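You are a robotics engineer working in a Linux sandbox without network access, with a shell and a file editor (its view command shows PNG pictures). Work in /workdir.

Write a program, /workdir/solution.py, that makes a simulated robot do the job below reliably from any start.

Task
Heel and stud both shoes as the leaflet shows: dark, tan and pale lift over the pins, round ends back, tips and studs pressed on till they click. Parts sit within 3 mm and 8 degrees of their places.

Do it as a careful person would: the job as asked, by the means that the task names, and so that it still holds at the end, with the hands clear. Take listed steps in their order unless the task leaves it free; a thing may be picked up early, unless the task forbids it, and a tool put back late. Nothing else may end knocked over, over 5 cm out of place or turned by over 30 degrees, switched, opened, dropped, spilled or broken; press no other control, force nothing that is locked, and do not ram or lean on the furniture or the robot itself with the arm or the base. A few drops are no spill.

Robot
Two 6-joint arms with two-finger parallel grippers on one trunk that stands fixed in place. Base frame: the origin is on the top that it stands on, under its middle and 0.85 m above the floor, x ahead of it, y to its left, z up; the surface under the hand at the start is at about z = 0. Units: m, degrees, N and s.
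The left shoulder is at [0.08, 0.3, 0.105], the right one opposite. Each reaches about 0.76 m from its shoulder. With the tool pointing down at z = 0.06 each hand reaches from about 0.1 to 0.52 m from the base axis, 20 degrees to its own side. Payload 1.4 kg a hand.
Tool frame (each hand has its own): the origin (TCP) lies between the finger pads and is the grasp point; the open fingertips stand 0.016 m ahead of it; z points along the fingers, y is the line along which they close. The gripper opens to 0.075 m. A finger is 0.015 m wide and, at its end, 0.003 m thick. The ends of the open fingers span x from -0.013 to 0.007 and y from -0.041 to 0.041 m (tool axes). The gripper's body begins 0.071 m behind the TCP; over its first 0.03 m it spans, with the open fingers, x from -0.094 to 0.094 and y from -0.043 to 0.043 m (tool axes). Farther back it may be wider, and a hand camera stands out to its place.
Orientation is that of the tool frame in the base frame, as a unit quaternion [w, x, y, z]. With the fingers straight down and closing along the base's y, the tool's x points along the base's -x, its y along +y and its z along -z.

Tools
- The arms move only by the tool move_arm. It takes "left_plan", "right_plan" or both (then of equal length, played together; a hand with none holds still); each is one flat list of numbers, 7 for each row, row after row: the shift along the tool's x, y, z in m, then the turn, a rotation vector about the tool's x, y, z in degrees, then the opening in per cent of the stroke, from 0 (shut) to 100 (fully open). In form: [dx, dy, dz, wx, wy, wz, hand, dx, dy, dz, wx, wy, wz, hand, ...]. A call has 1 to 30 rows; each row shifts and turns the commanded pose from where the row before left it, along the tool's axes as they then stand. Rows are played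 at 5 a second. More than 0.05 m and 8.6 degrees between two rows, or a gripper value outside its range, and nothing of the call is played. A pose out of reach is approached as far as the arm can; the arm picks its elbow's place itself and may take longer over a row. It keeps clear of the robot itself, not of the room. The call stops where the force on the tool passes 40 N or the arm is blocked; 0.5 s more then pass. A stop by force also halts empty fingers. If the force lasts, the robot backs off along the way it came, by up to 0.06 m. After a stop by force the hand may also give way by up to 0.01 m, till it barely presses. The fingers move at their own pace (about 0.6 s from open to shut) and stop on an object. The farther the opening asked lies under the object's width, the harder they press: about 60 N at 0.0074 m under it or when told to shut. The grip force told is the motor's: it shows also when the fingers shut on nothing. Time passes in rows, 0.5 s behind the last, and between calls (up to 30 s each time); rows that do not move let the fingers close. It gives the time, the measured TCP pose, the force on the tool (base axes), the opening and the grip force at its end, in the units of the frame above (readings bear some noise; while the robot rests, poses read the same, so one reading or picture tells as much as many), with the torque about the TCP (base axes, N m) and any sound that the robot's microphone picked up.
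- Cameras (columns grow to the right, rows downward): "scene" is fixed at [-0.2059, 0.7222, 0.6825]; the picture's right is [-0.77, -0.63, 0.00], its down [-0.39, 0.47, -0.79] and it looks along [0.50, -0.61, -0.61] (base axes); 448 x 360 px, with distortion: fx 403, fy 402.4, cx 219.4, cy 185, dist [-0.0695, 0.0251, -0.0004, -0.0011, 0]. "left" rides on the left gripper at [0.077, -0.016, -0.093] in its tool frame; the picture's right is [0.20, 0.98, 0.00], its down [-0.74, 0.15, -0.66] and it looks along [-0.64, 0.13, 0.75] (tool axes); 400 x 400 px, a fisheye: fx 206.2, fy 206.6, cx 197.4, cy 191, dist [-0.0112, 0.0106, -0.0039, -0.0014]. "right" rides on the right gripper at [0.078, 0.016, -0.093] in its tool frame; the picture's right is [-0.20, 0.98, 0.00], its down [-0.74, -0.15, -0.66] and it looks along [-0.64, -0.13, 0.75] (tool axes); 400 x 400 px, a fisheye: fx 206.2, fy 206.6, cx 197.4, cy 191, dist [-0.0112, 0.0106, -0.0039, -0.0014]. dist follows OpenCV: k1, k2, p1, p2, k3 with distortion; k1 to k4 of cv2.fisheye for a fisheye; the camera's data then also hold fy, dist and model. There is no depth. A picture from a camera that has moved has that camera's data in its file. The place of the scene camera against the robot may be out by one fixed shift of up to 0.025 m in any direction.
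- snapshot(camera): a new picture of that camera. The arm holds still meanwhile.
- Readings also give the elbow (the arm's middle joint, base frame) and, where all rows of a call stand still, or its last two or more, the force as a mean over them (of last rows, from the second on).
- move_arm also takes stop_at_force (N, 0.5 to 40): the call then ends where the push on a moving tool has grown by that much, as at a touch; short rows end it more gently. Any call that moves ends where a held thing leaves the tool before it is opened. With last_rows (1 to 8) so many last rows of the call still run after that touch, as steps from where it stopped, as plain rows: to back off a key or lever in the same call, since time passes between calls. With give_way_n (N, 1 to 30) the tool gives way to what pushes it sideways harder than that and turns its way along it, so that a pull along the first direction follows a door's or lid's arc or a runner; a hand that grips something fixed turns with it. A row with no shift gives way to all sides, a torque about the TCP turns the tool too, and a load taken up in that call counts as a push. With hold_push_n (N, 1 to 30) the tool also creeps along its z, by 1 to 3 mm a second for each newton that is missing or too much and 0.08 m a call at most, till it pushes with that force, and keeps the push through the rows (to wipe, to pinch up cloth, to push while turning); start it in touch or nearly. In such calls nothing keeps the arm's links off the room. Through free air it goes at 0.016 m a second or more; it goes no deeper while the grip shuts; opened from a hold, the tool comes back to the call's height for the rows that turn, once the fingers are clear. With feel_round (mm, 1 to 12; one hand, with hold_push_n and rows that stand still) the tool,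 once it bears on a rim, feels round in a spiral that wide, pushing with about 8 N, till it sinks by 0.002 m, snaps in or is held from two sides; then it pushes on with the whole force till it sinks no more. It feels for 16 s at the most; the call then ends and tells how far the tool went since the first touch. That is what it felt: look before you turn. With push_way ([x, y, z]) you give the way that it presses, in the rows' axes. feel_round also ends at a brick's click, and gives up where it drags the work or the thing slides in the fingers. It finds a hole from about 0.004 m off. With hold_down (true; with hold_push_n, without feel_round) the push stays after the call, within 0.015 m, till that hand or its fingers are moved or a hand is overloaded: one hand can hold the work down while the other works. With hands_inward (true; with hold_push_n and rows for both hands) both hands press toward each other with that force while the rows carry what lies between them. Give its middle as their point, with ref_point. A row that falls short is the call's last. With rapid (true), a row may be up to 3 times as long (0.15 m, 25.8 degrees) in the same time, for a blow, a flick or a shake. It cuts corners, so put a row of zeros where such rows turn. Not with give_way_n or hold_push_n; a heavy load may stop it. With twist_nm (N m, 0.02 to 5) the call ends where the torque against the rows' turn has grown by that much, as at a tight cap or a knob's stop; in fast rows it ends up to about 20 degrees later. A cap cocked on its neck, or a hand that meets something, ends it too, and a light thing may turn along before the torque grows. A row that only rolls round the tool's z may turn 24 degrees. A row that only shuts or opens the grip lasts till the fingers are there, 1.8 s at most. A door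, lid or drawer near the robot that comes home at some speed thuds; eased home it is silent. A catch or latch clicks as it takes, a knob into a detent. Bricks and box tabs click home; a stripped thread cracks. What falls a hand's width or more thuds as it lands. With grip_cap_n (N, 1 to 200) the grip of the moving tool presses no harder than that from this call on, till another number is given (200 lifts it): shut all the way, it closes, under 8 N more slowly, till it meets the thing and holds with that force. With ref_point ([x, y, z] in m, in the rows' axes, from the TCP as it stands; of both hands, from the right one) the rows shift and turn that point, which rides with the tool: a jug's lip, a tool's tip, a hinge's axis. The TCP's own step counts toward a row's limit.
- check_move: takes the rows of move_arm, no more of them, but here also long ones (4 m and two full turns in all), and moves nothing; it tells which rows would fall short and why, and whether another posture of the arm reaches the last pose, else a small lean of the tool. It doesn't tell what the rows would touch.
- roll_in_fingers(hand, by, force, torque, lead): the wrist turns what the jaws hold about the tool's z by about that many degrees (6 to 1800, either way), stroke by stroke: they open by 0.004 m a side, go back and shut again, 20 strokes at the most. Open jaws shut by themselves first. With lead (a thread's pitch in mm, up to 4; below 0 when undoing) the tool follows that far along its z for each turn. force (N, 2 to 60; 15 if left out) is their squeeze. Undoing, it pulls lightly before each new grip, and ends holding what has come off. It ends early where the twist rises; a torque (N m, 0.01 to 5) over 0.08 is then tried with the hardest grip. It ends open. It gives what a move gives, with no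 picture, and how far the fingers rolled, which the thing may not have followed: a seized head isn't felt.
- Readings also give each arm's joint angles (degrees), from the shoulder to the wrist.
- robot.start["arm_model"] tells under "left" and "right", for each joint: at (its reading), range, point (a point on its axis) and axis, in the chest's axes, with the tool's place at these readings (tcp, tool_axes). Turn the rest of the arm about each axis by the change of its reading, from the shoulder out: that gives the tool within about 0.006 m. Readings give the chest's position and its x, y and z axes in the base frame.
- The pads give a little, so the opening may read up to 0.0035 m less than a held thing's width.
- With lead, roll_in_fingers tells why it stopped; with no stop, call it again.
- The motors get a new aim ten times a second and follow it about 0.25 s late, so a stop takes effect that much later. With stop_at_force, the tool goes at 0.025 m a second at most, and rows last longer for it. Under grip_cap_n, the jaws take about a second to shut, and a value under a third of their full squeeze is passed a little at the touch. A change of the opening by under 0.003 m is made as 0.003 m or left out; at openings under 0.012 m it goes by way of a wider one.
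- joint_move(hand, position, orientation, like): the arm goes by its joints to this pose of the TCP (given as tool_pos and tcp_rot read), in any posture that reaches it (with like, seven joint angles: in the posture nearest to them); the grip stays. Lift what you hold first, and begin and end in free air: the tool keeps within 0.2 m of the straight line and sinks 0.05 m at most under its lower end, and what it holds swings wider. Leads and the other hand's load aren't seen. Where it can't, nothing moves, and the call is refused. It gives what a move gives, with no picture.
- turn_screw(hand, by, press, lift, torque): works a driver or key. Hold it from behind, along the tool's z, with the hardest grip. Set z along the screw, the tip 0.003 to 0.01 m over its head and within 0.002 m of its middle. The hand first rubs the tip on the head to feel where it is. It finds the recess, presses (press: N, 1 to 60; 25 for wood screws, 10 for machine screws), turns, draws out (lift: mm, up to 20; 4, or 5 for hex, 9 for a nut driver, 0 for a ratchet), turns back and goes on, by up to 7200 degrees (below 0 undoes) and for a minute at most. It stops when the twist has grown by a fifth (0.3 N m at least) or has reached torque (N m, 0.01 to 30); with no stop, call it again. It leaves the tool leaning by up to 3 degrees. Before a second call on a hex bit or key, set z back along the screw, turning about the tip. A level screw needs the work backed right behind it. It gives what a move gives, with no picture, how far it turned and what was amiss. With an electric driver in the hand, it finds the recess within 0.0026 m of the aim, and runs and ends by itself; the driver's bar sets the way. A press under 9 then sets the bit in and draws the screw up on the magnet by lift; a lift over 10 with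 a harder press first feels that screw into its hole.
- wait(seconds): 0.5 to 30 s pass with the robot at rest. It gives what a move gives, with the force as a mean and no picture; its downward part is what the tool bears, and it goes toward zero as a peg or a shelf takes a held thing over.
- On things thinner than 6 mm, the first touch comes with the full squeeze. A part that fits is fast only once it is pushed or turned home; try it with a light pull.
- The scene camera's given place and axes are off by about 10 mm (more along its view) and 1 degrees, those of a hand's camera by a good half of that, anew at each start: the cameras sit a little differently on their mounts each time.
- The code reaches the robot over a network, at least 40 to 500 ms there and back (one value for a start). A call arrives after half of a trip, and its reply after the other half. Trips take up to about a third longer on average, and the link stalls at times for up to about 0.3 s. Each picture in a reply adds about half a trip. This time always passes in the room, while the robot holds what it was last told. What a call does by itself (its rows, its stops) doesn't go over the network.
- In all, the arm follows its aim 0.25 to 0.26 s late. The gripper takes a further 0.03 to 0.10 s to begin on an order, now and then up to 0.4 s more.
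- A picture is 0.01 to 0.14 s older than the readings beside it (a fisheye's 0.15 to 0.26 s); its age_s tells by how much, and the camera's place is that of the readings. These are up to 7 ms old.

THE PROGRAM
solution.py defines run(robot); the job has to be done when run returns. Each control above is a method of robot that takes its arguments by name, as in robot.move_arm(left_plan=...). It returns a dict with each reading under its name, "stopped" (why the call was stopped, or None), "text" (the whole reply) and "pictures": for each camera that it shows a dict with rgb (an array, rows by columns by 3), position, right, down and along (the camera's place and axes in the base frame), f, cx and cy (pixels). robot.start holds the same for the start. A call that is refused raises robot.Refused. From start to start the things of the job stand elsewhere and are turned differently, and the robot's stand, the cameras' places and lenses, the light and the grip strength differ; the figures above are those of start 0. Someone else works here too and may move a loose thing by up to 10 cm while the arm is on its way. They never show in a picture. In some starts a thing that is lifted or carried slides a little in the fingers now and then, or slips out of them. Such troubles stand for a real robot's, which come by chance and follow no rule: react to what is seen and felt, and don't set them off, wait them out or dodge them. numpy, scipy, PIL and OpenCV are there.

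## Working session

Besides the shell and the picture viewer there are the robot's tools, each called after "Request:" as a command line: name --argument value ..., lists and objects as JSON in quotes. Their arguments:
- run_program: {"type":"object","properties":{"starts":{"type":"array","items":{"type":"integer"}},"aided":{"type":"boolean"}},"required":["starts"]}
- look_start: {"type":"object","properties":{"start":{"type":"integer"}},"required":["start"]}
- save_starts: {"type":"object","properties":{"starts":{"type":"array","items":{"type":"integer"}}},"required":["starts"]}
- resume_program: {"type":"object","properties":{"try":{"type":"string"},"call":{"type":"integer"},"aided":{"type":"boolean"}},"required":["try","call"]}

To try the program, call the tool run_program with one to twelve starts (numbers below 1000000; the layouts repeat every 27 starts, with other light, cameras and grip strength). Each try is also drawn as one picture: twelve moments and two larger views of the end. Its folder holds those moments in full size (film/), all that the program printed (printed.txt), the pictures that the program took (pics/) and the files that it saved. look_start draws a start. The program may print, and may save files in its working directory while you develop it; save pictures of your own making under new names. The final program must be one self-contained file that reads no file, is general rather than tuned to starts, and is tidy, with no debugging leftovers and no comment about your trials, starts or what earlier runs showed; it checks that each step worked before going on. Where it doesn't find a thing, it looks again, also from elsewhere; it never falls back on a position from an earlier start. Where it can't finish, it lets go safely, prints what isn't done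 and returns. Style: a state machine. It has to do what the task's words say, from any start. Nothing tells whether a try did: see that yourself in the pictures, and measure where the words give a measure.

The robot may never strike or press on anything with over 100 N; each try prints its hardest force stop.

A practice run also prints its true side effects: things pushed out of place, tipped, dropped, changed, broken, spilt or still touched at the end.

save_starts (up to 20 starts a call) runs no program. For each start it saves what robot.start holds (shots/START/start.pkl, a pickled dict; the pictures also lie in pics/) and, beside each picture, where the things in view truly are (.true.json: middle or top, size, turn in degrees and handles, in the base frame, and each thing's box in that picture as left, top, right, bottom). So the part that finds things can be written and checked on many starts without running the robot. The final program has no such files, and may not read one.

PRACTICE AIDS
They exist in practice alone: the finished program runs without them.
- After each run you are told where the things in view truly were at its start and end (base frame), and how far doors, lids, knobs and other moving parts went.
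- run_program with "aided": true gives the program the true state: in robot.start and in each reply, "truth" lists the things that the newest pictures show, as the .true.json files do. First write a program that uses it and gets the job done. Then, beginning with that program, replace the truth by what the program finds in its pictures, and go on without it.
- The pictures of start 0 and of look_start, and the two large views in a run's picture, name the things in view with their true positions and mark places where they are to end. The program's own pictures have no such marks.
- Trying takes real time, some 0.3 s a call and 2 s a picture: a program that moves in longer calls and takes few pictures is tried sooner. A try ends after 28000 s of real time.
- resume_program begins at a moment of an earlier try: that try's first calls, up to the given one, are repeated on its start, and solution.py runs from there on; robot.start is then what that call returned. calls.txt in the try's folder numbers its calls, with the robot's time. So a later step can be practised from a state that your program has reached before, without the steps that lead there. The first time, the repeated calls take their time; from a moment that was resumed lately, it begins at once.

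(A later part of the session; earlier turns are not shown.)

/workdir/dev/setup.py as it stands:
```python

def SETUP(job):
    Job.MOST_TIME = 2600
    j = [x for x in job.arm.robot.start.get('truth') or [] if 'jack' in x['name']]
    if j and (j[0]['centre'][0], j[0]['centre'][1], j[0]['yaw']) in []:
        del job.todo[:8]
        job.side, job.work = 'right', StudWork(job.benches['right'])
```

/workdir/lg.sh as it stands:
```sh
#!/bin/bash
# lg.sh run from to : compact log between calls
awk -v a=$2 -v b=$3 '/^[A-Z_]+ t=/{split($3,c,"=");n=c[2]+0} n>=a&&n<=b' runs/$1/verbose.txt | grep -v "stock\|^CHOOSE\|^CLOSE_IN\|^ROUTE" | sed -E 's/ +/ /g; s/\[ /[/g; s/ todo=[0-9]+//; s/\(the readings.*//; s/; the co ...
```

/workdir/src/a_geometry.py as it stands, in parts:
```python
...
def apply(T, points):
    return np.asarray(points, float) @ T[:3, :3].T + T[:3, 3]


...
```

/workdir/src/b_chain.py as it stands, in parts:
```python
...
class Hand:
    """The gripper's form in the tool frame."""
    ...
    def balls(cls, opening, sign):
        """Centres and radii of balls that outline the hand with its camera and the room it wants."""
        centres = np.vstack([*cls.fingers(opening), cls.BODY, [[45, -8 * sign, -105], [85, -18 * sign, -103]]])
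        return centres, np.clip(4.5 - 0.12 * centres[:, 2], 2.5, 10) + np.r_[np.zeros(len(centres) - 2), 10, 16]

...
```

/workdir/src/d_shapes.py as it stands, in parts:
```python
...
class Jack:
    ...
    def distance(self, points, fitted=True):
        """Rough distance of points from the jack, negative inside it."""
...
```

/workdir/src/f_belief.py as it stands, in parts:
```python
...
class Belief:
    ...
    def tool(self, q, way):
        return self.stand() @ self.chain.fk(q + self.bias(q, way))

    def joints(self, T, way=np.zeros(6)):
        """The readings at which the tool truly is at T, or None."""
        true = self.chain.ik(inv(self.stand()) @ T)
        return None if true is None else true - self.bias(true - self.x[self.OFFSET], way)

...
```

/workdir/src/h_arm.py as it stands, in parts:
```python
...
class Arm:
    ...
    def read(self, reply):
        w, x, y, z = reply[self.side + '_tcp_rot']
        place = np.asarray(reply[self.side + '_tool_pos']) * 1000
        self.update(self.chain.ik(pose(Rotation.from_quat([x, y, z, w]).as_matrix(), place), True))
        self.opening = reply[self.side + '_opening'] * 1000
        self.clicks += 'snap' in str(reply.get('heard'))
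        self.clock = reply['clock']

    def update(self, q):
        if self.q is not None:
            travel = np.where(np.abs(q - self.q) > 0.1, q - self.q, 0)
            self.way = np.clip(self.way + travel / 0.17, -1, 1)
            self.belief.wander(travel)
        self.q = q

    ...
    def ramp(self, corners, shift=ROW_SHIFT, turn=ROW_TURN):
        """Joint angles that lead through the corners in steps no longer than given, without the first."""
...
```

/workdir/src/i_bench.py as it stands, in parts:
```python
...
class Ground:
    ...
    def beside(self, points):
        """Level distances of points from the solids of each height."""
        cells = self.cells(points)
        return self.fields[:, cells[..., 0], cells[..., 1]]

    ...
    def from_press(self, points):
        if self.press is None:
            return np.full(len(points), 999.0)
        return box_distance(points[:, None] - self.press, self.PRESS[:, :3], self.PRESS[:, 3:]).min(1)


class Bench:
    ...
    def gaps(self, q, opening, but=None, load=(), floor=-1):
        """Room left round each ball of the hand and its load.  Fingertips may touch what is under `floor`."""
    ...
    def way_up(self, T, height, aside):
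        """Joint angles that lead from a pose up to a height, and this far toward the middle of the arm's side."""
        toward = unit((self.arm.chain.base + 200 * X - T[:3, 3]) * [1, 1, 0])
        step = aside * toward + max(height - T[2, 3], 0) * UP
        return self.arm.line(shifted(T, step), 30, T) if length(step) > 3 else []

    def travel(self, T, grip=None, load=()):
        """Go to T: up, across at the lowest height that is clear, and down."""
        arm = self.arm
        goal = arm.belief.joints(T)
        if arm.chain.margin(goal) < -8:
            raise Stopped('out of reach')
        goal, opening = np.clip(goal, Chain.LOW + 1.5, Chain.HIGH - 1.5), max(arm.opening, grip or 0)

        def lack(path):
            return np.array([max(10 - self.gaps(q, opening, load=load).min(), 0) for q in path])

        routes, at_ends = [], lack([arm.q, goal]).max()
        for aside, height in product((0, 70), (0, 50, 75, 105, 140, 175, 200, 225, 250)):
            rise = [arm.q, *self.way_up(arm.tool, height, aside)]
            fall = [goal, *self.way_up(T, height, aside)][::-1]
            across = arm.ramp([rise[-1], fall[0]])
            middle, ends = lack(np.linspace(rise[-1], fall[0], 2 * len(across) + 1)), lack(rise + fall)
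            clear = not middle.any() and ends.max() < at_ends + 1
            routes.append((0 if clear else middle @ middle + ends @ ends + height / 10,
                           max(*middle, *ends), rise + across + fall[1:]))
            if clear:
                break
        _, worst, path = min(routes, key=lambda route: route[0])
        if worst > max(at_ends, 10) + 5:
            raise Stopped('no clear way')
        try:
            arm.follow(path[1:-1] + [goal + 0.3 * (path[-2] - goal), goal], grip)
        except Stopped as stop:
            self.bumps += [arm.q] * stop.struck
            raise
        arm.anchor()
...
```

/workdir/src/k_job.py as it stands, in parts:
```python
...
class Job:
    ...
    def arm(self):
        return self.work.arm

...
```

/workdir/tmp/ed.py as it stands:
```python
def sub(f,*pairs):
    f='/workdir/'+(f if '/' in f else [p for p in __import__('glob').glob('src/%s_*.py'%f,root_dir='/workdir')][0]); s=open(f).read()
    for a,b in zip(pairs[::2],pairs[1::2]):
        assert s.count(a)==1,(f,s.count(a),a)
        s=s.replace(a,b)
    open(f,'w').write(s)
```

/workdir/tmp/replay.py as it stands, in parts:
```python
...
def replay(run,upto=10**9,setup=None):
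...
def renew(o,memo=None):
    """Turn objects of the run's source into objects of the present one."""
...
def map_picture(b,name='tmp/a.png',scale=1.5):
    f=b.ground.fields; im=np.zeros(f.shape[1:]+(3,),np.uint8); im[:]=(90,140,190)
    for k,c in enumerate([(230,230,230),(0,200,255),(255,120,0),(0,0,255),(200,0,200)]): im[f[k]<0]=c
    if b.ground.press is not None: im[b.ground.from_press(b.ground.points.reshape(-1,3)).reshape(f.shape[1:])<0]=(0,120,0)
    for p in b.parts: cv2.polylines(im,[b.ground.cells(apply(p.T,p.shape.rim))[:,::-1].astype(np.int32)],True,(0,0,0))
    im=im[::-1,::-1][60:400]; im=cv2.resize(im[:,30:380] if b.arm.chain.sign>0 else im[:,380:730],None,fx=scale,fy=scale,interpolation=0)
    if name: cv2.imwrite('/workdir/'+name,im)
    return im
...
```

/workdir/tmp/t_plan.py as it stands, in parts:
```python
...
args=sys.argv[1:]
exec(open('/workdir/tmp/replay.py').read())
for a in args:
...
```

```bash
cd /workdir && cat src/h_arm.py; cat tmp/replay.py; cat dev/hook.py; cat mode.sh build.sh
```

```text
# ---------------------------------------------------------------------------- moving an arm

class Stopped(Exception):
    """A move ended before its last row."""

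    @property
    def struck(self):
        return 'force' in str(self) or 'blocked' in str(self)


class Arm:
    """One arm with its camera.  The joints are soft, so aims lead the wanted readings by their friction."""
    LAG, LAG_PER_LOAD = np.array([[0.22, 0.19, 0.15, 0.36, 0.26, 0.27], [0, 0.08, 0.1, 0.26, 1.2, 0]])
    GIVE = 1 / np.array([64, 64, 64, 8, 8, 8]) / RAD
    ROW_SHIFT, ROW_TURN = 45.0, 8.2

    def __init__(self, robot, side):
        self.robot, self.side = robot, side
        self.chain = Chain(side)
        self.belief = Belief(self.chain)
        self.friction = np.ones(6)
        self.q, self.way = None, np.zeros(6)
        self.grip, self.clicks = Hand.STROKE, 0
        self.read(robot.start)
        told = (inv(self.chain.fk(self.q)) @ View(robot.start['pictures'][side]).read)[:3, 3]
        if length(told - self.chain.camera[:3, 3]) > 2.5:
            self.chain.camera[:3, 3] = told
        self.aim, self.trail = self.q.copy(), [self.q.copy()]

    @property
    def tool(self):
        return self.belief.tool(self.q, self.way)

    @property
    def camera(self):
        return self.tool @ self.belief.mount()

    def read(self, reply):
        w, x, y, z = reply[self.side + '_tcp_rot']
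        place = np.asarray(reply[self.side + '_tool_pos']) * 1000
        self.update(self.chain.ik(pose(Rotation.from_quat([x, y, z, w]).as_matrix(), place), True))
        self.opening = reply[self.side + '_opening'] * 1000
        self.clicks += 'snap' in str(reply.get('heard'))
        self.clock = reply['clock']

    def update(self, q):
        if self.q is not None:
            travel = np.where(np.abs(q - self.q) > 0.1, q - self.q, 0)
            self.way = np.clip(self.way + travel / 0.17, -1, 1)
            self.belief.wander(travel)
        self.q = q

    def look(self):
        """Take a picture, and another if the arm had not yet come to rest."""
        for _ in range(3):
            view, before = View(self.robot.snapshot(camera=self.side)['pictures'][self.side]), self.q
            self.update(self.chain.ik(view.read @ inv(self.chain.camera), True))
            if np.abs(self.q - before).max() < 0.6:
                break
        view.pose = self.camera
        for finger in Hand.fingers(self.opening):
            view.free &= ~view.cover(apply(inv(self.belief.mount()), finger), 2)
        return view

    def plan(self, aims):
        poses = [self.chain.fk(q) for q in aims]
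        steps = [inv(before) @ after for before, after in zip(poses, poses[1:])]
        return [float(value) for step in steps
                for value in (*step[:3, 3] / 1000, *rotvec(step[:3, :3]), 100 * self.grip / Hand.STROKE)]

    def play(self, aims, grip=None, **options):
        """Command these joint angles, one a row, and an opening in mm."""
        self.grip = self.grip if grip is None else float(np.clip(grip, 0, Hand.STROKE))
        aims = self.ramp([self.aim, *aims], self.ROW_SHIFT + 4, self.ROW_TURN + 0.3)
        for first in range(0, len(aims), 30):
            rows = [self.aim, *aims[first:first + 30]]
            reply = self.robot.move_arm(**{self.side + '_plan': self.plan(rows)}, **options)
            self.read(reply)
            short = 'out of reach' in reply['text']
            done = np.argmin(length(np.array(rows) - self.q)) if reply['stopped'] or short else len(rows)
            self.aim = self.q.copy() if reply['stopped'] or short else rows[-1]
            self.trail = self.trail[-90:] + rows[1:done]
            if short and not reply['stopped']:
                self.anchor()
            if reply['stopped'] or short and len(rows) > 2:
                raise Stopped(reply['stopped'] or 'fell short')

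    def retreat(self, far):
        """Go back along the way that the arm came, till the tool is this far from here."""
        here, back = self.chain.fk(self.q)[:3, 3], [self.aim]
        while self.trail and length(self.chain.fk(back[-1])[:3, 3] - here) < far:
            back.append(self.trail.pop())
        trail = list(self.trail)
        try:
            self.play(back)
        finally:
            self.trail = trail

    def ramp(self, corners, shift=ROW_SHIFT, turn=ROW_TURN):
        """Joint angles that lead through the corners in steps no longer than given, without the first."""
        rows = []
        for a, b in zip(corners, corners[1:]):
            count = 1
            while True:
                poses = [self.chain.fk(q) for q in np.linspace(a, b, count + 1)]
                steps = np.array([difference(T, S) for S, T in zip(poses, poses[1:])])
                excess = max(length(steps[:, :3]).max() / shift, length(steps[:, 3:]).max() / turn)
                if excess <= 1:
                    break
                count = max(count + 1, int(count * excess))
            rows += list(np.linspace(a, b, count + 1)[1:])
        return rows

    def follow(self, path, grip=None):
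        """Make the readings follow a path of joint angles, and come to rest at its end."""
        last, way, lead, aims = self.q, self.way, self.aim - self.q, []
        usual = self.LAG + self.LAG_PER_LOAD * np.abs(self.chain.weight(path[-1]))
        least, spare = self.friction * usual, 0.6 * (np.abs(path[-1] - self.q).max() < 2.5)
        lag = np.clip(lead, [-least - spare, least], [-least, least + spare])
        for q in path:
            turning = np.abs(q - last) > 0.12
            way = np.where(turning, np.sign(q - last), way)
            last = np.where(turning, q, last)
            lead = np.where(turning, np.where(way > 0, lag[1], lag[0]), lead)
            aims.append(last + lead - self.belief.x[Belief.PLAY] * way * (last != self.q))
        start = self.q
        self.play(aims + aims[-1:], grip)
        seen = np.clip(way * (self.aim - self.q) / usual, 0.2, 1.9)
        self.friction += 0.1 * (seen - self.friction) * ((path[-1] - start) * way > 1)
        self.way = way

    def line(self, T, pace, start=None):
        """Joint angles along the straight way to the true tool pose T."""
        start = self.tool if start is None else start
        d = difference(T, start)
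        count = int(max(length(d[:3]) / pace, length(d[3:]) / 7)) + 1
        path = [self.belief.joints(moved(start, d * (k + 1) / count)) for k in range(count)]
        return [np.clip(q, Chain.LOW + 2, Chain.HIGH - 2) for q in path if q is not None] or [self.q]

    def steer(self, T, pace=12.0, grip=None):
        self.follow(self.line(T, pace), grip)

    def anchor(self):
        """Tie the commanded pose, which drifts from call to call, to the aim again."""
        T, before = self.chain.fk(self.aim), self.q
        x, y, z, w = Rotation.from_matrix(T[:3, :3]).as_quat()
        with suppress(self.robot.Refused):
            self.read(self.robot.joint_move(hand=self.side, position=(T[:3, 3] / 1000).tolist(),
                                            orientation=[w, x, y, z]))
        if np.abs(self.q - before).max() > 0.6:
            self.read(self.robot.wait(seconds=0.5))

    def allows(self, poses):
        """Whether the robot would let the tool pass through these true poses."""
        path = [self.aim] + [self.belief.joints(T) for T in poses]
        if any(q is None for q in path):
            return False
        plan = self.plan([path[0], *np.linspace(path[0], path[1], 4)[1:], *path[2:]])
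        try:
            text = self.robot.check_move(**{self.side + '_plan': plan})['text']
        except self.robot.Refused:
            return True
        return not any(f'row {row}:' in text for row in range(3, 3 + len(poses)))

    def pushing(self, q, at, force):
        """The aim that makes the tool point `at` push with a force while the joints stand at q."""
        return q + self.GIVE * self.chain.torques(q, at, force)

    def rise(self, height, pace=15.0, grip=None):
        self.steer(shifted(self.tool, UP * height), pace, grip)

    def wobble(self, at, down, around):
        """Bear down on the tool point `at` while a sideways force goes round, swelling and fading."""
        forces = [around * min(1, (k + 1) / 4, (12 - k) / 4) * compass(72 * k) - down * UP for k in range(13)]
        self.play([self.pushing(self.q, at, force) for force in forces])

    def press(self, at, most):
        """Press down on the tool point `at`, harder and harder till a click is heard, and ease off."""
        q, clicks = self.q.copy(), self.clicks
        try:
            for force in np.linspace(most / 2, most, 3):
                self.play(self.ramp([self.aim, self.pushing(q, at, -force * UP)], 15, 4))
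                if self.clicks > clicks:
                    break
        except Stopped:
            return
        self.play(self.ramp([self.aim, self.pushing(q, at, -2 * UP)], 25, 6))

    def fingers(self, opening, **options):
        self.play([self.aim], opening, **options)

# job=replay(run,call): replays a recorded run with the run's own source; NS holds that source's names; setup(NS) may patch it
exec(open('/workdir/tmp/c.py').read())
import os
class End(BaseException): pass
def unstrip(r):
    r=dict(r)
    if r.get('pictures'): r['pictures']={k:dict(p,rgb=cv2.imdecode(p['rgb'],-1)) for k,p in r['pictures'].items()}
    return r
class Replay:
    class Refused(Exception): pass
    def __init__(s,run,upto): s.log=pickle.load(open(run+'/log.pkl','rb')); s.start=unstrip(s.log[0][2]); s.n=0; s.upto=upto; s.truth=s.start.get('truth') or []; s.clock=0
    def __getattr__(s,name):
        def call(**kw):
            if s.n+1>min(s.upto,len(s.log)-1): raise End()
            s.n+=1
            if s.log[s.n][0]!=name: print('diverged at',s.n,name,s.log[s.n][0]); raise End()
            r=s.log[s.n][2]
            if isinstance(r,str): raise s.Refused(r)
            s.truth=r.get('truth') or s.truth
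            return unstrip(r)
        return call
def replay(run,upto=10**9,setup=None):
    global NS
    run=run if '/' in run else '/workdir/runs/'+run
    src=open(run+'/solution.py').read(); NS={'__name__':'old'}
    exec(compile(src.split('# ======== practice hook')[0],'old.py','exec'),NS)
    if 'def SETUP' in src: exec(src[src.index('def SETUP'):],NS)
    if setup: setup(NS)
    job=NS['JOB']=NS['Job'](Replay(run,upto))
    try: NS.get('SETUP',id)(job); job.run()
    except End: pass
    except Exception as e: print('crash',repr(e))
    return job
def renew(o,memo=None):
    """Turn objects of the run's source into objects of the present one."""
    memo={} if memo is None else memo
    if id(o) in memo: return memo[id(o)]
    for k in 'DARK TAN PALE TIP STUD'.split():
        if o is NS[k]: return globals()[k]
    if isinstance(o,(list,tuple)): return type(o)(renew(x,memo) for x in o)
    if isinstance(o,Exception): return o
    if type(o).__module__=='old':
        n=memo[id(o)]=object.__new__(globals()[type(o).__name__]); n.__dict__.update({k:renew(v,memo) for k,v in o.__dict__.items()}); return n
    return o
def why(b,T,opening,but,floor=-1):
    q=b.arm.belief.joints(T)
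    if q is None: return print('  unreachable')
    g=b.gaps(q,opening,but,floor=floor); c,r=Hand.balls(opening,b.arm.chain.sign); print('  q',q,'cost %.0f'%b.cost(T,opening,but,floor))
    for k in np.argsort(g)[:3]:
        if g[k]>0: break
        if k<len(c):
            p=apply(T,c[k:k+1]); print('  ball',c[k],'at',p[0],'gap %.1f'%g[k],'things %.1f'%b.distance(p,but)[0],'beside',b.ground.beside(p)[:,0])
        else: print('  extra',k-len(c),g[k])
def map_picture(b,name='tmp/a.png',scale=1.5):
    f=b.ground.fields; im=np.zeros(f.shape[1:]+(3,),np.uint8); im[:]=(90,140,190)
    for k,c in enumerate([(230,230,230),(0,200,255),(255,120,0),(0,0,255),(200,0,200)]): im[f[k]<0]=c
    if b.ground.press is not None: im[b.ground.from_press(b.ground.points.reshape(-1,3)).reshape(f.shape[1:])<0]=(0,120,0)
    for p in b.parts: cv2.polylines(im,[b.ground.cells(apply(p.T,p.shape.rim))[:,::-1].astype(np.int32)],True,(0,0,0))
    im=im[::-1,::-1][60:400]; im=cv2.resize(im[:,30:380] if b.arm.chain.sign>0 else im[:,380:730],None,fx=scale,fy=scale,interpolation=0)
    if name: cv2.imwrite('/workdir/'+name,im)
    return im
def harvest(run):
    """Records of every look: picture call, final pose, state, held part and truth in the arm's frame."""
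    recs=[]
    def setup(N):
        look=N['Arm'].look
        def close():
            if recs and 'pose' not in recs[-1]:
                r=recs[-1]; job=N['JOB']; w=job.work; v=r.pop('view'); J=w.belief.thing(Belief.JACK)
                r.update(pose=v.pose,free=np.packbits(v.free),mount=w.belief.mount(),J=J,held=w.held,tool=w.arm.tool,shape=w.part and w.part.shape.name,T=w.part and w.part.T,todo=len(job.todo),side=w.arm.side,opening=w.arm.opening)
        def new(s,*a):
            close(); v=look(s,*a); f=sys._getframe(1); names=[]
            while f: names.append(f.f_code.co_name); f=f.f_back
            recs.append(dict(run=run,n=s.robot.n,view=v,by=names[0],state=names[names.index('run')-1],truth=s.robot.truth,pic=s.robot.log[s.robot.n][2]['pictures'][s.side])); return v
        N['Arm'].look=new
        play=N['Arm'].play
        N['Arm'].play=lambda s,*a,**k:(close(),play(s,*a,**k))[1]
    replay(run,setup=setup); recs=[r for r in recs if 'pose' in r]
    pickle.dump(recs,open(f'/workdir/runs/{run}/looks.pkl','wb')); return recs
def looks(*runs):
    out=[]
    for run in runs:
        f=f'/workdir/runs/{run}/looks.pkl'; out+=pickle.load(open(f,'rb')) if os.path.exists(f) else harvest(run)
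    return out
def view_of(r):
    v=View(dict(r['pic'],rgb=cv2.imdecode(r['pic']['rgb'],-1))); v.pose=r['pose']; v.free=np.unpackbits(r['free']).reshape(v.free.shape)>0; return v
def truths(r,word=''):
    G=r['J']@inv(jack_true(int(r['run'].split('start')[1])))
    return [(x['name'],apply(G,np.array(x['centre'])*1000),x['tilt'],x['yaw']+90+bearing(G[:3,0])) for x in r['truth'] if word in x['name']]


# ======== practice hook
import pickle, time, traceback
np.set_printoptions(precision=1, suppress=True, linewidth=220)
LOG, OUT = [], open('verbose.txt', 'w')
def note(*a): print(*a, file=OUT, flush=True)
def strip(r):
    if not isinstance(r, dict): return r
    r = dict(r)
    if r.get('pictures'): r['pictures'] = {k: dict(p, rgb=cv2.imencode('.png', np.asarray(p['rgb']))[1]) for k, p in r['pictures'].items()}
    return r
class Recorder:
    def __init__(s, robot): s.robot, s.start, s.Refused = robot, robot.start, robot.Refused; LOG.append(('start', {}, strip(robot.start))); s.truth = robot.start.get('truth') or []; s.clock = 0
    def __getattr__(s, name):
        def call(**kw):
            try: r = getattr(s.robot, name)(**kw)
            except s.robot.Refused as ex: LOG.append((name, kw, str(ex))); note('   REFUSED', name, ex); raise
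            LOG.append((name, kw, strip(r))); s.truth = r.get('truth') or s.truth; s.clock = r.get('clock', s.clock)
            if r.get('stopped'): note('   STOPPED', name, r['stopped'])
            if r.get('heard'): note('   HEARD', r['heard'], 'call', len(LOG) - 1)
            return r
        return call
def wrap(cls, name, after, before=None):
    f = getattr(cls, name)
    def g(s, *a, **k):
        pre = before(s, *a, **k) if before else None
        r = f(s, *a, **k); after(s, r, pre, *a, **k); return r
    g.__name__ = name; setattr(cls, name, g)
def hook(robot):
    TJ = [x for x in robot.truth if 'jack' in x['name']]
    J = pose(rot(UP * (TJ[0]['yaw'] + 90)), [TJ[0]['centre'][0] * 1000, TJ[0]['centre'][1] * 1000, 0]) if TJ else None
    def true(w, shape, T):
        if J is None: return ''
        G = w.belief.thing(Belief.JACK) @ inv(J); c = apply(T, shape.middle - 3.5 * UP * (shape is STUD))
        xs = [x for x in robot.truth if shape.name.split()[0] in x['name']]
        if not xs: return 'no truth'
        x = min(xs, key=lambda x: length(apply(G, np.array(x['centre']) * 1000) - c)); e = c - apply(G, np.array(x['centre']) * 1000)
        return '| err %s tilt %.0f/%d' % (e, angle(T[:3, 2], UP), x['tilt']) + ('' if shape is STUD else ' dyaw %.0f' % wrapped(bearing(T[:3, 0]) - bearing(G[:3, 0]) - x['yaw'] - 90))
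    F = []
    wrap(Sighting, '__init__', lambda s, r, p, *a, **k: F.append('%.2f/%d/h%d/s%.1f' % (s.share, s.count, s.holes, s.surprise)))
    wrap(Outline, '__init__', lambda s, r, p, *a, **k: F.append('o%d' % s.agreed))
    clear = lambda *a, **k: F.clear()
    wrap(Work, 'see_jack', lambda s, r, p, v: note('   jack', r, *F, '#%d' % (len(LOG) - 1), *([] if s.held is None else ['held at', (inv(s.target) @ s.arm.tool @ s.held)[:3, 3], true(s, s.part.shape, s.arm.tool @ s.held)])), clear)
    wrap(Work, 'find_jack', lambda s, r, p, v: note('   find_jack', r, *F, s.belief.thing(Belief.JACK)[:3, 3]), clear)
    wrap(Work, 'take_stock', lambda s, r, p, v: note('   stock #%d' % (len(LOG) - 1), *['%s(%.0f,%.0f|%.0f)x%d' % (q.shape.name[:2], *q.middle[:2], angle(q.T[:3, 2], UP) if q.shape is STUD else bearing(q.T[:3, 0]), q.seen) for q in s.bench.parts]))
    plan = Work.plan
    def noted(s, part, thorough=True):
        for c, g in plan(s, part, thorough):
            if thorough: note('   plan', part.shape.name, part.middle, '%.0f:%.0f/%.0f' % (c, *g))
            yield c, g
    Work.plan = noted
    wrap(Work, 'ways_down', lambda s, r, p, part, held: s.held is not None and note('   ways', ['%.0f:%s t%.0f' % (c, T[:3, 3], angle(S[:3, 2], UP)) for c, T, S in r[:2]]))
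    for W in (HeelWork, StudWork):
        wrap(W, 'locate', lambda s, r, p, part, v: note('   locate', r, *F, '#%d' % (len(LOG) - 1), part.middle, 'off', (s.arm.tool - s.grip_pose(part, JOB.grip)[0])[:3, 3], true(s, part.shape, part.T)), clear)
        wrap(W, 'measure', lambda s, r, p, v: note('   measure', r, *F, '#%d' % (len(LOG) - 1), 'open %.1f' % s.arm.opening, s.held[:3, 3], 'slant %.0f' % StudWork.slant(s.held)), clear)
        wrap(W, 'thread', lambda s, r, p, miss: note('   thread', r, miss, (inv(s.target) @ s.arm.tool @ s.held)[:3, 3], true(s, s.part.shape, s.arm.tool @ s.held)))
        wrap(W, 'in_place', lambda s, r, p, v: note('   in_place', r, *F, '#%d' % (len(LOG) - 1), true(s, s.part.shape, s.target)), clear)
    wrap(StudWork, 'settle', lambda s, r, p, part: note('   settle %.1f -> %.1f board %.0f' % (p, part.T[2, 3], s.bench.ground.beside(part.middle)[0])), lambda s, part: part.T[2, 3])
    Stopped.__init__ = lambda s, why: note('   RAISE', why)
    wrap(Arm, 'wobble', lambda s, r, p, *a: note('   wobble', a[1:], (s.tool - p)[:3, 3]), lambda s, *a: s.tool)
    wrap(Arm, 'press', lambda s, r, p, *a: note('   press', a[1:], difference(s.tool, p), LOG[-2][2].get(s.side + '_force')), lambda s, *a: s.tool)
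    for name in 'calibrate survey search choose reach rethink back_off forget close_in grasp route turn carry fit seat verify tap advance lose recover finish inspect change_over'.split():
        wrap(Job, name, lambda *a: None, lambda s, name=name: note('%s t=%.0f call=%d todo=%d' % (name.upper(), robot.clock, len(LOG) - 1, len(s.todo))) or STATES.append(name))
STATES = []
def run(robot):
    global JOB
    robot = Recorder(robot); t = time.time(); hook(robot); JOB = Job(robot)
    try: SETUP(JOB) if 'SETUP' in globals() else None; JOB.run()
    except Exception: print(traceback.format_exc()[-900:]); note(traceback.format_exc())
    finally:
        pickle.dump(LOG, open('log.pkl', 'wb'))
        print('real %.0f robot %.0f cpu %.0f' % (time.time() - t, robot.clock, time.process_time()), {k: STATES.count(k) for k in 'search rethink back_off forget grasp turn fit tap lose recover change_over'.split() if k in STATES})
#!/bin/bash
# mode.sh MOST_TIME layout...  : practice build; the named layouts skip to the studs
python3 - "$@" <<'P'
import sys,json
keys=[]
for n in sys.argv[2:]:
    t=json.load(open(f'/workdir/shots/{int(n)%27}/pics/000_scene.true.json'))['things']
    j=[x for x in t if 'jack' in x['name']][0]; keys.append((j['centre'][0],j['centre'][1],j['yaw']))
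open('/workdir/dev/setup.py','w').write(f'''
def SETUP(job):
    Job.MOST_TIME = {sys.argv[1]}
    j = [x for x in job.arm.robot.start.get('truth') or [] if 'jack' in x['name']]
    if j and (j[0]['centre'][0], j[0]['centre'][1], j[0]['yaw']) in {keys}:
        del job.todo[:8]
        job.side, job.work = 'right', StudWork(job.benches['right'])
''')
P
/workdir/build.sh dev/hook.py dev/setup.py
#!/bin/bash
# ./build.sh            -> clean solution.py ; ./build.sh dev/hook.py [more] -> practice build
cd /workdir; cat src/*.py "$@" > solution.py; python3 -m py_compile solution.py
```

```bash
cd /workdir && ./lg.sh 028_start8 600 660 170 | head -70; grep -c "no clear" runs/028_start*/verbose.txt
```

```text
 locate True o36 #605 [387.3 -371.8 10.4] off [-1.9 -0.1 14.9] | err [0. 3.4 0.6] tilt 42/41
 settle 10.4 -> 9.4 board 64
 locate True o36 #607 [387.7 -372.1 9.4] off [-1.6 -0. 0.1] | err [0.4 3. -0.4] tilt 42/41
GRASP t=765 call=607
 measure True o15 #610 open 16.0 [-1.9 -0.4 12.4] slant 32
CARRY t=768 call=610
 RAISE no clear way
RECOVER t=768 call=610
 measure True o15 #612 open 16.0 [-2. -0.5 12.2] slant 30
CARRY t=770 call=612
 RAISE no clear way
RECOVER t=770 call=612
 measure True o15 #614 open 16.0 [-2. -0.6 12.1] slant 30
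CARRY t=771 call=614
 RAISE no clear way
RECOVER t=771 call=614
 measure True o15 #616 open 16.0 [-2. -0.6 12.1] slant 29
CARRY t=773 call=616
 RAISE no clear way
RECOVER t=773 call=616
 measure True o15 #618 open 16.0 [-2. -0.7 12.1] slant 29
CARRY t=775 call=618
 RAISE no clear way
RECOVER t=775 call=618
 measure True o15 #620 open 16.0 [-2. -0.7 12.1] slant 29
CARRY t=776 call=620
 RAISE no clear way
RECOVER t=776 call=620
 measure True o15 #622 open 16.0 [-2. -0.7 12.1] slant 29
CARRY t=778 call=622
 RAISE no clear way
RECOVER t=778 call=622
 measure True o15 #624 open 16.0 [-2. -0.7 12.1] slant 29
CARRY t=780 call=624
 RAISE no clear way
RECOVER t=780 call=624
 measure True o15 #626 open 16.0 [-2. -0.7 12.1] slant 29
CARRY t=782 call=626
 RAISE no clear way
RECOVER t=782 call=626
 measure True o15 #628 open 16.0 [-2. -0.7 12.1] slant 29
CARRY t=783 call=628
 RAISE no clear way
RECOVER t=783 call=628
 measure True o15 #630 open 16.0 [-2. -0.7 12.1] slant 29
CARRY t=785 call=630
 RAISE no clear way
RECOVER t=785 call=630
 measure True o15 #632 open 16.0 [-2. -0.7 12.1] slant 29
CARRY t=787 call=632
 RAISE no clear way
RECOVER t=787 call=632
 measure True o15 #634 open 16.0 [-2. -0.7 12.1] slant 29
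CARRY t=788 call=634
 RAISE no clear way
RECOVER t=788 call=634
 measure True o15 #636 open 16.0 [-2. -0.7 12.1] slant 29
CARRY t=790 call=636
 RAISE no clear way
RECOVER t=790 call=636
 measure True o15 #638 open 16.0 [-2. -0.7 12.1] slant 29
CARRY t=792 call=638
 RAISE no clear way
RECOVER t=792 call=638
 measure True o15 #640 open 16.0 [-2. -0.7 12.1] slant 29
CARRY t=794 call=640
 RAISE no clear way
RECOVER t=794 call=640
 measure True o15 #642 open 16.0 [-2. -0.7 12.1] slant 29
CARRY t=796 call=642
runs/028_start10/verbose.txt:7
runs/028_start11/verbose.txt:0
runs/028_start12/verbose.txt:0
runs/028_start14/verbose.txt:3
runs/028_start18/verbose.txt:0
runs/028_start23/verbose.txt:0
runs/028_start30/verbose.txt:0
runs/028_start4/verbose.txt:0
runs/028_start45/verbose.txt:0
runs/028_start6/verbose.txt:0
runs/028_start7/verbose.txt:0
runs/028_start8/verbose.txt:25
```

```bash
cd /workdir && cat src/b_chain.py src/a_geometry.py
```

```text
# ---------------------------------------------------------------------------- the robot's build

class Chain:
    """Kinematics of one arm."""
    UPPER, FORE, BEND, WRIST, SHOULDER = 264.0, 252.2, 13.76, 74.4, 20.0
    HAND = np.array([44.0, 0, 165.6])
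    LOW = np.array([-148, -88, 2, -88, 2, -118.0])
    HIGH = np.array([173, 118, 175, 88, 178, 118.0])
    MASSES = np.array([1.05, 0.45, 0.4, 0.8])
    CARRIES = np.array([[0, 0, 0, 0], [1, 1, 1, 1], [0, 1, 1, 1], [0, 0, 1, 1], [0, 0, 0, 1], [0, 0, 0, 1]])

    def __init__(self, side):
        s = self.sign = 1.0 if side == 'left' else -1.0
        self.base = np.array([60, 300 * s, 105.0])
        axes = [[0.2026 * s, -0.7384, -0.6432], [0.9792, 0.1527 * s, 0.1332 * s], [0, -0.6569, 0.754]]
        self.camera = pose(nearest_rotation(axes), [77.42, -15.82 * s, -93.8])

    def links(self, q):
        """The tool's pose, and a point on each joint's axis with that axis."""
        s = self.sign
        plane = rot(-s * q[0] * UP)
        shoulder = self.base + self.SHOULDER * plane[:, 0]
        elbow = shoulder + self.UPPER * plane @ rot(q[1] * Y)[:, 2]
        wrist = elbow + self.FORE * plane @ rot((q[1] + q[2] - self.BEND) * Y)[:, 2]
        pitched = plane @ rot((q[1] + q[2] + q[3]) * Y)
        knuckle = wrist + self.WRIST * pitched[:, 2]
        R = pitched @ rot(-s * (q[4] - 90) * X) @ rot(-s * q[5] * UP)
        points = np.array([self.base, shoulder, elbow, wrist, knuckle, knuckle])
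        axes = np.array([-s * UP, plane[:, 1], plane[:, 1], plane[:, 1], -s * pitched[:, 0], -s * R[:, 2]])
        return pose(R, knuckle + R @ self.HAND), points, axes

    def fk(self, q):
        return self.links(q)[0]

    def ik(self, T, stretch=False):
        """Joint angles for a tool pose.  Where the arm is too short: None, or those of the stretched arm."""
        s, R = self.sign, T[:3, :3]
        w = T[:3, 3] - R @ self.HAND - self.base
        local = rot(-bearing(w) * UP) @ R
        pitch = np.arctan2(local[0, 2], local[2, 2]) % (2 * np.pi)
        side = -np.arcsin(np.clip(local[1, 2], -1, 1))
        roll = np.arctan2(local[1, 0], local[1, 1])
        r = np.hypot(w[0], w[1]) - self.SHOULDER - self.WRIST * np.sin(pitch)
        z = w[2] - self.WRIST * np.cos(pitch)
        cosine = (r * r + z * z - self.UPPER ** 2 - self.FORE ** 2) / (2 * self.UPPER * self.FORE)
        if abs(cosine) > 1 and not stretch:
            return None
        cosine = np.clip(cosine, -1, 1)
        bend = np.arccos(cosine)
        lift = np.arctan2(r, z) - np.arctan2(self.FORE * np.sin(bend), self.UPPER + self.FORE * cosine)
        lift, bend, pitch, side, roll = np.array([lift, bend, pitch, side, roll]) / RAD
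        bend += self.BEND
        return np.array([-s * bearing(w), lift, bend, pitch - lift - bend, 90 - s * side, -s * roll])

    def margin(self, q):
        return -np.inf if q is None else np.minimum(q - self.LOW, self.HIGH - q).min()

    def torques(self, q, at, force):
        """Joint torques (N m) of a force on the tool point `at`."""
        T, points, axes = self.links(q)
        return np.cross(axes, apply(T, at) - points) @ force / 1000

    def weight(self, q):
        """Joint torques (N m) of the arm's own weight."""
        T, points, axes = self.links(q)
        centres = np.vstack([points[2:5], apply(T, [-44, 0, -110])])
        rise = np.cross(axes[:, None], centres[None] - points[:, None])[..., 2]
        return -0.00981 * (rise * self.CARRIES) @ self.MASSES


class Hand:
    """The gripper's form in the tool frame."""
    STROKE, TIP = 75.0, 15.7
    CORNERS = np.array([[7, 0, TIP], [-3.3, 0, TIP]])
    EDGE = np.array([[-38.3, 0, -29.3], [-29.6, 0, -17.3], [-21.5, 0, -5.3], [-12.3, 0, 6.7], [-3.3, 0, 15.7],
                     [7, 1.1, 15.7], [7, 3.3, 6.7], [7, 4.9, -3.3], [7, 6.7, -13.3], [7, 10.7, -23.3],
                     [7, 14.8, -33.3], [7, 19, -43.3]])
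    ROOT = np.array([[7, 27, -60], [7, 0, -60], [-35, 27, -60], [-35, 13, -32], [-15, 6, -8], [-70, 0, -52],
                     [-70, 27, -60]])
    BODY = np.array([[x, y, z] for x in (8, -46, -98) for y in (-43, 0, 43) for z in (-62, -100)], float)

    @classmethod
    def fingers(cls, opening):
        finger = np.vstack([cls.EDGE, cls.ROOT]) + Y * opening / 2
        return np.array([finger, finger * [1, -1, 1]])

    @classmethod
    def balls(cls, opening, sign):
        """Centres and radii of balls that outline the hand with its camera and the room it wants."""
        centres = np.vstack([*cls.fingers(opening), cls.BODY, [[45, -8 * sign, -105], [85, -18 * sign, -103]]])
        return centres, np.clip(4.5 - 0.12 * centres[:, 2], 2.5, 10) + np.r_[np.zeros(len(centres) - 2), 10, 16]

    @classmethod
    def pinch(cls, lean, depth):
        """The tool point that takes a part's middle when the lower finger corner is `depth` under it."""
        x = np.interp(lean, [-30, 0, 20, 35, 45], [-2, 1, 1.5, 4.4, 5])
        corner = ((cls.CORNERS[:, 0] - x) * np.sin(lean * RAD)).max()
        return np.array([x, 0, cls.TIP - (depth - corner) / np.cos(lean * RAD)])

"""Heel and stud two shoes with a two-armed robot.

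The left hand stacks the lifts and tips on the pins, the right hand sets the studs.  Each arm
calibrates itself on the shoes and keeps doing so with every picture.  The job is the state
machine in the class Job.  Lengths are in mm, angles in degrees, forces in N.
"""
import heapq
from contextlib import suppress
from itertools import islice, product

import cv2
import numpy as np
from scipy.spatial import cKDTree
from scipy.spatial.transform import Rotation

# ---------------------------------------------------------------------------- geometry

X, Y, UP = np.eye(3)
RAD = np.pi / 180


def length(v):
    return np.linalg.norm(v, axis=-1)


def unit(v):
    return np.asarray(v, float) / (length(v)[..., None] + 1e-12)


def rot(vector):
    return cv2.Rodrigues(np.asarray(vector, float) * RAD)[0]


def rotvec(R):
    return Rotation.from_matrix(R).as_rotvec() / RAD


def pose(R=np.eye(3), p=(0, 0, 0)):
    T = np.eye(4)
    T[:3, :3], T[:3, 3] = R, p
    return T


def inv(T):
    return pose(T[:3, :3].T, -T[:3, :3].T @ T[:3, 3])


def apply(T, points):
    return np.asarray(points, float) @ T[:3, :3].T + T[:3, 3]


def moved(T, d):
    """T shifted by d[:3] and turned about its own origin by d[3:], both in the outer axes."""
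    return pose(rot(d[3:]) @ T[:3, :3], T[:3, 3] + d[:3])


def difference(A, B):
    """The d for which moved(B, d) is A."""
    return np.r_[A[:3, 3] - B[:3, 3], rotvec(A[:3, :3] @ B[:3, :3].T)]


def shifted(T, d):
    return pose(T[:3, :3], T[:3, 3] + d)


def compass(heading):
    a = np.asarray(heading, float) * RAD
    return np.stack([np.cos(a), np.sin(a), 0 * a], -1)


def bearing(v):
    return np.arctan2(v[1], v[0]) / RAD


def angle(a, b):
    return np.arccos(np.clip(unit(a) @ unit(b), -1, 1)) / RAD


def wrapped(degrees):
    return (degrees + 180) % 360 - 180


def nearest_rotation(M):
    u, _, v = np.linalg.svd(M)
    return u @ v


def tool_pose(p, heading, lean, at=(0, 0, 0)):
    """Fingers down and leaning forward toward the heading, camera behind; tool point `at` is on p."""
    R = rot(UP * heading) @ rot(Y * (180 - lean))
    return pose(R, np.asarray(p, float) - R @ np.asarray(at, float))


def box_distance(points, low, high):
    excess = np.maximum(np.asarray(low, float) - points, points - np.asarray(high, float))
    return length(np.maximum(excess, 0)) + np.minimum(excess.max(-1), 0)


def column_distance(points, centre, radius, top):
    excess = np.stack([length(points[..., :2] - np.asarray(centre)[:2]) - radius, points[..., 2] - top], -1)
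    return length(np.maximum(excess, 0)) + np.minimum(excess.max(-1), 0)
```

```bash
cd /workdir && cat > tmp/t_way.py <<'E'
exec(open('/workdir/tmp/replay.py').read())
run,call=sys.argv[1].split(':'); G={}
def setup(N):
    tr=N['Bench'].travel
    def t(s,T,grip=None,load=()):
        G.update(T=T,grip=grip,load=load,b=s)
        return tr(s,T,grip,load)
    N['Bench'].travel=t
job=replay(run,int(call),setup)
b=renew(G['b']); T=G['T']; arm=b.arm; load=G['load']
goal=arm.belief.joints(T); op=max(arm.opening,G['grip'] or 0)
print('q',arm.q,'goal',goal,'press',b.ground.press,'tool',arm.tool[:3,3],'T',T[:3,3])
c,r=Hand.balls(op,arm.chain.sign)
def desc(q):
    g=b.gaps(q,op,load=load); k=g.argmin(); Tq=arm.belief.tool(q,0*q)
    if k<len(c):
        p=apply(Tq,c[k:k+1]); return '%.0f ball %s at %s things %.0f press %.0f beside %s'%(g[k],c[k],p[0],b.distance(p)[0],b.ground.from_press(p)[0],b.ground.beside(p)[:,0])
    return '%.0f extra %d'%(g[k],k-len(c)-len(load))
print('start',desc(arm.q)); print('goal',desc(goal))
for aside,height in product((0,70),(0,75,140,200,250)):
    rise=[arm.q,*b.way_up(arm.tool,height,aside)]; fall=[goal,*b.way_up(T,height,aside)][::-1]
    across=arm.ramp([rise[-1],fall[0]]); mid=np.linspace(rise[-1],fall[0],2*len(across)+1)
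    print(aside,height)
    for nm,P in (('rise',rise),('mid',mid),('fall',fall)):
        w=min(P,key=lambda q:b.gaps(q,op,load=load).min()); print('    ',nm,desc(w))
map_picture(b)
E
python3 tmp/t_way.py 028_start8:610 2>&1 | cut -c1-200
```

```text
q [-12.43  31.98  81.57  72.66  90.47   2.08] goal [ 49.   -14.2  116.37  28.74  89.49   1.4 ] press [ 248. -424.    0.] tool [ 388.57 -372.56   51.72] T [292.92 -34.02 169.29]
start 8 ball [ -98.  -43. -100.] at [ 485.04 -440.76  138.52] things 172 press 18 beside [172.75 195.    50.12  72.5  507.72]
goal 22 ball [ 7.   9.1 15.7] at [290.56 -22.92 153.51] things 18 press 422 beside [146.   146.22 185.3  244.11 270.21]
0 0
     rise 8 ball [ -98.  -43. -100.] at [ 485.04 -440.76  138.52] things 172 press 18 beside [172.75 195.    50.12  72.5  507.72]
     mid -60 extra 2
     fall 22 ball [ 7.   9.1 15.7] at [290.56 -22.92 153.51] things 18 press 422 beside [146.   146.22 185.3  244.11 270.21]
0 75
     rise 8 ball [ -98.  -43. -100.] at [ 484.93 -441.13  161.35] things 189 press 18 beside [171.59 193.87  50.99  73.54 510.  ]
     mid -60 extra 2
     fall 22 ball [ 7.   9.1 15.7] at [290.56 -22.92 153.51] things 18 press 422 beside [146.   146.22 185.3  244.11 270.21]
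0 140
     rise 8 ball [ -98.  -43. -100.] at [ 484.93 -441.13  167.5 ] things 194 press 18 beside [171.59 193.87  50.99  73.54 510.  ]
     mid -64 extra 2
     fall 22 ball [ 7.   9.1 15.7] at [290.56 -22.92 153.51] things 18 press 422 beside [146.   146.22 185.3  244.11 270.21]
0 200
     rise -6 ball [-98. -43. -62.] at [ 557.64 -457.27  280.51] things 310 press 113 beside [246.66 268.81 -20.59   2.   520.02]
     mid -47 extra 2
     fall 22 ball [ 7.   9.1 15.7] at [290.56 -22.92 153.51] things 18 press 422 beside [146.   146.22 185.3  244.11 270.21]
0 250
     rise -4 ball [ -98.   43. -100.] at [ 560.02 -369.9   305.79] things 306 press 159 beside [235.44 256.   -16.49   6.   432.  ]
     mid -53 extra 2
     fall 22 ball [ 7.   9.1 15.7] at [290.56 -22.92 153.51] things 18 press 422 beside [146.   146.22 185.3  244.11 270.21]
70 0
     rise 8 ball [ -98.  -43. -100.] at [ 485.04 -440.76  138.52] things 172 press 18 beside [172.75 195.    50.12  72.5  507.72]
     mid -9 extra 2
     fall 21 ball [ 7.   9.1 15.7] at [281.96 -92.38 153.5 ] things 18 press 357 beside [ 76.    76.   202.28 226.14 319.56]
70 75
     rise 8 ball [ -98.  -43. -100.] at [ 485.04 -440.76  138.52] things 172 press 18 beside [172.75 195.    50.12  72.5  507.72]
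     mid -9 extra 2
     fall 21 ball [ 7.   9.1 15.7] at [281.96 -92.38 153.5 ] things 18 press 357 beside [ 76.    76.   202.28 226.14 319.56]
70 140
     rise 8 ball [ -98.  -43. -100.] at [ 485.04 -440.76  138.52] things 172 press 18 beside [172.75 195.    50.12  72.5  507.72]
     mid -5 extra 2
     fall 21 ball [ 7.   9.1 15.7] at [281.96 -92.38 153.5 ] things 18 press 357 beside [ 76.    76.   202.28 226.14 319.56]
70 200
     rise 8 ball [ -98.  -43. -100.] at [ 485.04 -440.76  138.52] things 172 press 18 beside [172.75 195.    50.12  72.5  507.72]
     mid -26 ball [-98.  43. -62.] at [ 471.93 -272.69  276.79] things 260 press 198 beside [144.   168.   -28.43 -16.   345.91]
     fall 22 ball [ 7.   9.1 15.7] at [290.56 -22.92 153.51] things 18 press 422 beside [146.   146.22 185.3  244.11 270.21]
70 250
     rise 8 ball [ -98.  -43. -100.] at [ 485.04 -440.76  138.52] things 172 press 18 beside [172.75 195.    50.12  72.5  507.72]
     mid -34 extra 2
     fall 22 ball [ 7.   9.1 15.7] at [290.56 -22.92 153.51] things 18 press 422 beside [146.   146.22 185.3  244.11 270.21]
```

View /workdir/tmp/a.png

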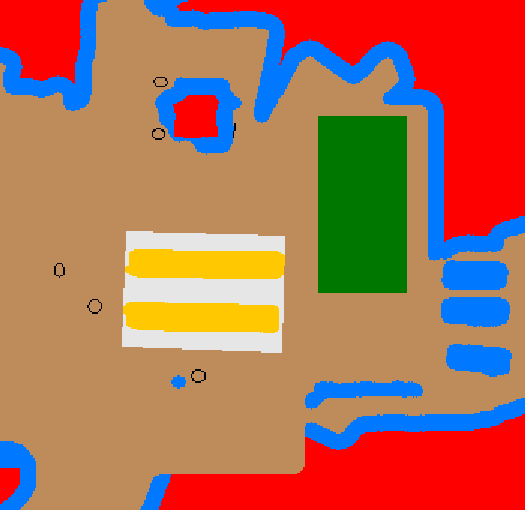

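```bash
cd /workdir && ls runs/028_start8 runs/028_start8/film | head -40; grep -B3 "no clear" runs/028_start1[04]/verbose.txt | grep -E "^runs.*(REACH|CARRY|SEARCH|TURN|FINISH|INSPECT|CALIB|SURVEY|RAISE)" | cut -c1-120
```

```text
runs/028_start8:
calls.txt
film
film.png
log.pkl
pics
printed.txt
solution.py
verbose.txt

runs/028_start8/film:
00_0s.png
01_42s.png
02_70s.png
03_109s.png
04_143s.png
05_205s.png
06_254s.png
07_357s.png
08_443s.png
09_608s.png
10_714s.png
11_825s.png
runs/028_start10/verbose.txt-REACH t=898 call=523 todo=4
runs/028_start10/verbose.txt:   RAISE no clear way
runs/028_start10/verbose.txt-REACH t=901 call=525 todo=4
runs/028_start10/verbose.txt:   RAISE no clear way
runs/028_start10/verbose.txt-REACH t=904 call=527 todo=4
runs/028_start10/verbose.txt:   RAISE no clear way
runs/028_start10/verbose.txt-REACH t=984 call=569 todo=3
runs/028_start10/verbose.txt:   RAISE no clear way
runs/028_start10/verbose.txt:   RAISE no clear way
runs/028_start10/verbose.txt:   RAISE no clear way
runs/028_start10/verbose.txt:   RAISE no clear way
runs/028_start14/verbose.txt-REACH t=921 call=547 todo=3
runs/028_start14/verbose.txt:   RAISE no clear way
runs/028_start14/verbose.txt-REACH t=925 call=549 todo=3
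runs/028_start14/verbose.txt:   RAISE no clear way
runs/028_start14/verbose.txt-REACH t=1259 call=760 todo=1
runs/028_start14/verbose.txt:   RAISE no clear way
```

```bash
cd /workdir && cat tmp/ed.py && cat > tmp/e1.py <<'E'
exec(open('/workdir/tmp/ed.py').read())
sub('i','''    def travel(self, T, grip=None, load=()):
        """Go to T: up, across at the lowest height that is clear, and down."""
''','''    def routes(self, T, goal):
        """Yield ways to a pose, the plainest first: how far each goes round, and its rise, crossing and fall."""
        for swing, aside, height in product((0, -0.4, 0.4), (0, 70, 130), (0, 50, 75, 105, 140, 175, 200, 225, 250)):
            rise = [self.arm.q, *self.way_up(self.arm.tool, height, aside)]
            fall = [goal, *self.way_up(T, height, aside)][::-1]
            corner = rise[-1] + (fall[0] - rise[-1]) * (0.5 + swing * np.array([1, -1, -1, -1, -1, 0]))
            across = self.arm.ramp([rise[-1], corner, fall[0]] if swing else [rise[-1], fall[0]])
            yield (height + aside) / 10 + 50 * abs(swing), rise, across, fall

    def travel(self, T, grip=None, load=()):
        """Go to T: up, across at the lowest height that is clear, and down."""
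''','''        for aside, height in product((0, 70), (0, 50, 75, 105, 140, 175, 200, 225, 250)):
            rise = [arm.q, *self.way_up(arm.tool, height, aside)]
            fall = [goal, *self.way_up(T, height, aside)][::-1]
            across = arm.ramp([rise[-1], fall[0]])
            middle, ends = lack(np.linspace(rise[-1], fall[0], 2 * len(across) + 1)), lack(rise + fall)
            clear = not middle.any() and ends.max() < at_ends + 1
            routes.append((0 if clear else middle @ middle + ends @ ends + height / 10,
                           max(*middle, *ends), rise + across + fall[1:]))
            if clear:
                break
''','''        for detour, rise, across, fall in self.routes(T, goal):
            halfway = (np.array([rise[-1], *across[:-1]]) + across) / 2
            middle, ends = lack([rise[-1], *across, *halfway]), lack(rise + fall)
            clear = not middle.any() and ends.max() < at_ends + 1
            routes.append((0 if clear else middle @ middle + ends @ ends + detour,
                           max(*middle, *ends), rise + across + fall[1:]))
            if clear:
                break
''')
E
python3 tmp/e1.py && cat > tmp/t_ways.py <<'E'
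exec(open('/workdir/tmp/replay.py').read())
import copy,time
for run in sys.argv[1:]:
    cases=[]
    def setup(N):
        tr=N['Bench'].travel
        def t(s,T,grip=None,load=()):
            try: return tr(s,T,grip,load)
            except N['Stopped'] as e:
                if 'clear' in str(e) and len(cases)<7:
                    robot=s.arm.robot; s.arm.robot=None
                    cases.append((robot.n,renew(copy.deepcopy(s)) if 0 else copy.deepcopy(renew(s)),T,grip,load)); s.arm.robot=robot
                raise
        N['Bench'].travel=t
    replay(run,10**9,setup)
    for n,b,T,grip,load in cases:
        class Done(BaseException): pass
        def follow(path,grip=None):
            op=max(b.arm.opening,grip or 0); print(run,n,'rows',len(path),'least gap %.0f'%min(b.gaps(q,op,load=load).min() for q in path),'ends %.0f %.0f'%(b.gaps(b.arm.q,op,load=load).min(),b.gaps(path[-1],op,load=load).min()),'%.1fs'%(time.time()-t0)); raise Done
        b.arm.follow=follow; t0=time.time()
        try: b.travel(T,grip,load)
        except Done: pass
        except Stopped as e: print(run,n,e,b.arm.tool[:3,3],T[:3,3],'%.1fs'%(time.time()-t0))
E
time python3 tmp/t_ways.py 028_start8 028_start10 028_start14 2>&1 | cut -c1-200
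```

```text
def sub(f,*pairs):
    f='/workdir/'+(f if '/' in f else [p for p in __import__('glob').glob('src/%s_*.py'%f,root_dir='/workdir')][0]); s=open(f).read()
    for a,b in zip(pairs[::2],pairs[1::2]):
        assert s.count(a)==1,(f,s.count(a),a)
        s=s.replace(a,b)
    open(f,'w').write(s)
Not done: stud on the right shoe, stud on the right shoe, stud on the right shoe, stud on the right shoe
028_start8 610 rows 22 least gap 11 ends 8 22 0.7s
028_start8 612 rows 22 least gap 12 ends 7 22 0.6s
028_start8 614 rows 22 least gap 12 ends 7 22 0.6s
028_start8 616 rows 22 least gap 12 ends 7 22 0.6s
028_start8 618 rows 22 least gap 12 ends 7 22 0.6s
028_start8 620 rows 22 least gap 12 ends 7 22 0.6s
028_start8 622 rows 22 least gap 12 ends 7 22 0.6s
Not done: stud on the right shoe
028_start10 524 no clear way [ 162.58 -171.6    63.23] [ 193.38 -442.59   78.2 ] 3.2s
028_start10 526 no clear way [ 164.79 -171.99   63.58] [ 165.97 -172.81   79.6 ] 3.3s
028_start10 528 no clear way [ 164.7  -172.     63.38] [ 194.72 -441.97   78.24] 3.0s
028_start10 570 rows 18 least gap 7 ends 14 7 3.4s
028_start10 583 no clear way [ 307.2  -403.79   60.87] [ 192.04 -456.06   76.69] 4.9s
028_start10 588 rows 34 least gap 2 ends 13 2 1.4s
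028_start10 691 no clear way [ 309.43 -399.94   57.6 ] [ 194.52 -446.53   78.35] 5.4s
Both shoes are heeled and studded.
028_start14 548 rows 37 least gap 1 ends -4 10 4.8s
028_start14 550 rows 34 least gap 4 ends -5 21 1.3s
028_start14 762 rows 33 least gap 1 ends 10 2 4.6s
real	7m22.314s
user	6m50.680s
sys	0m21.423s
```

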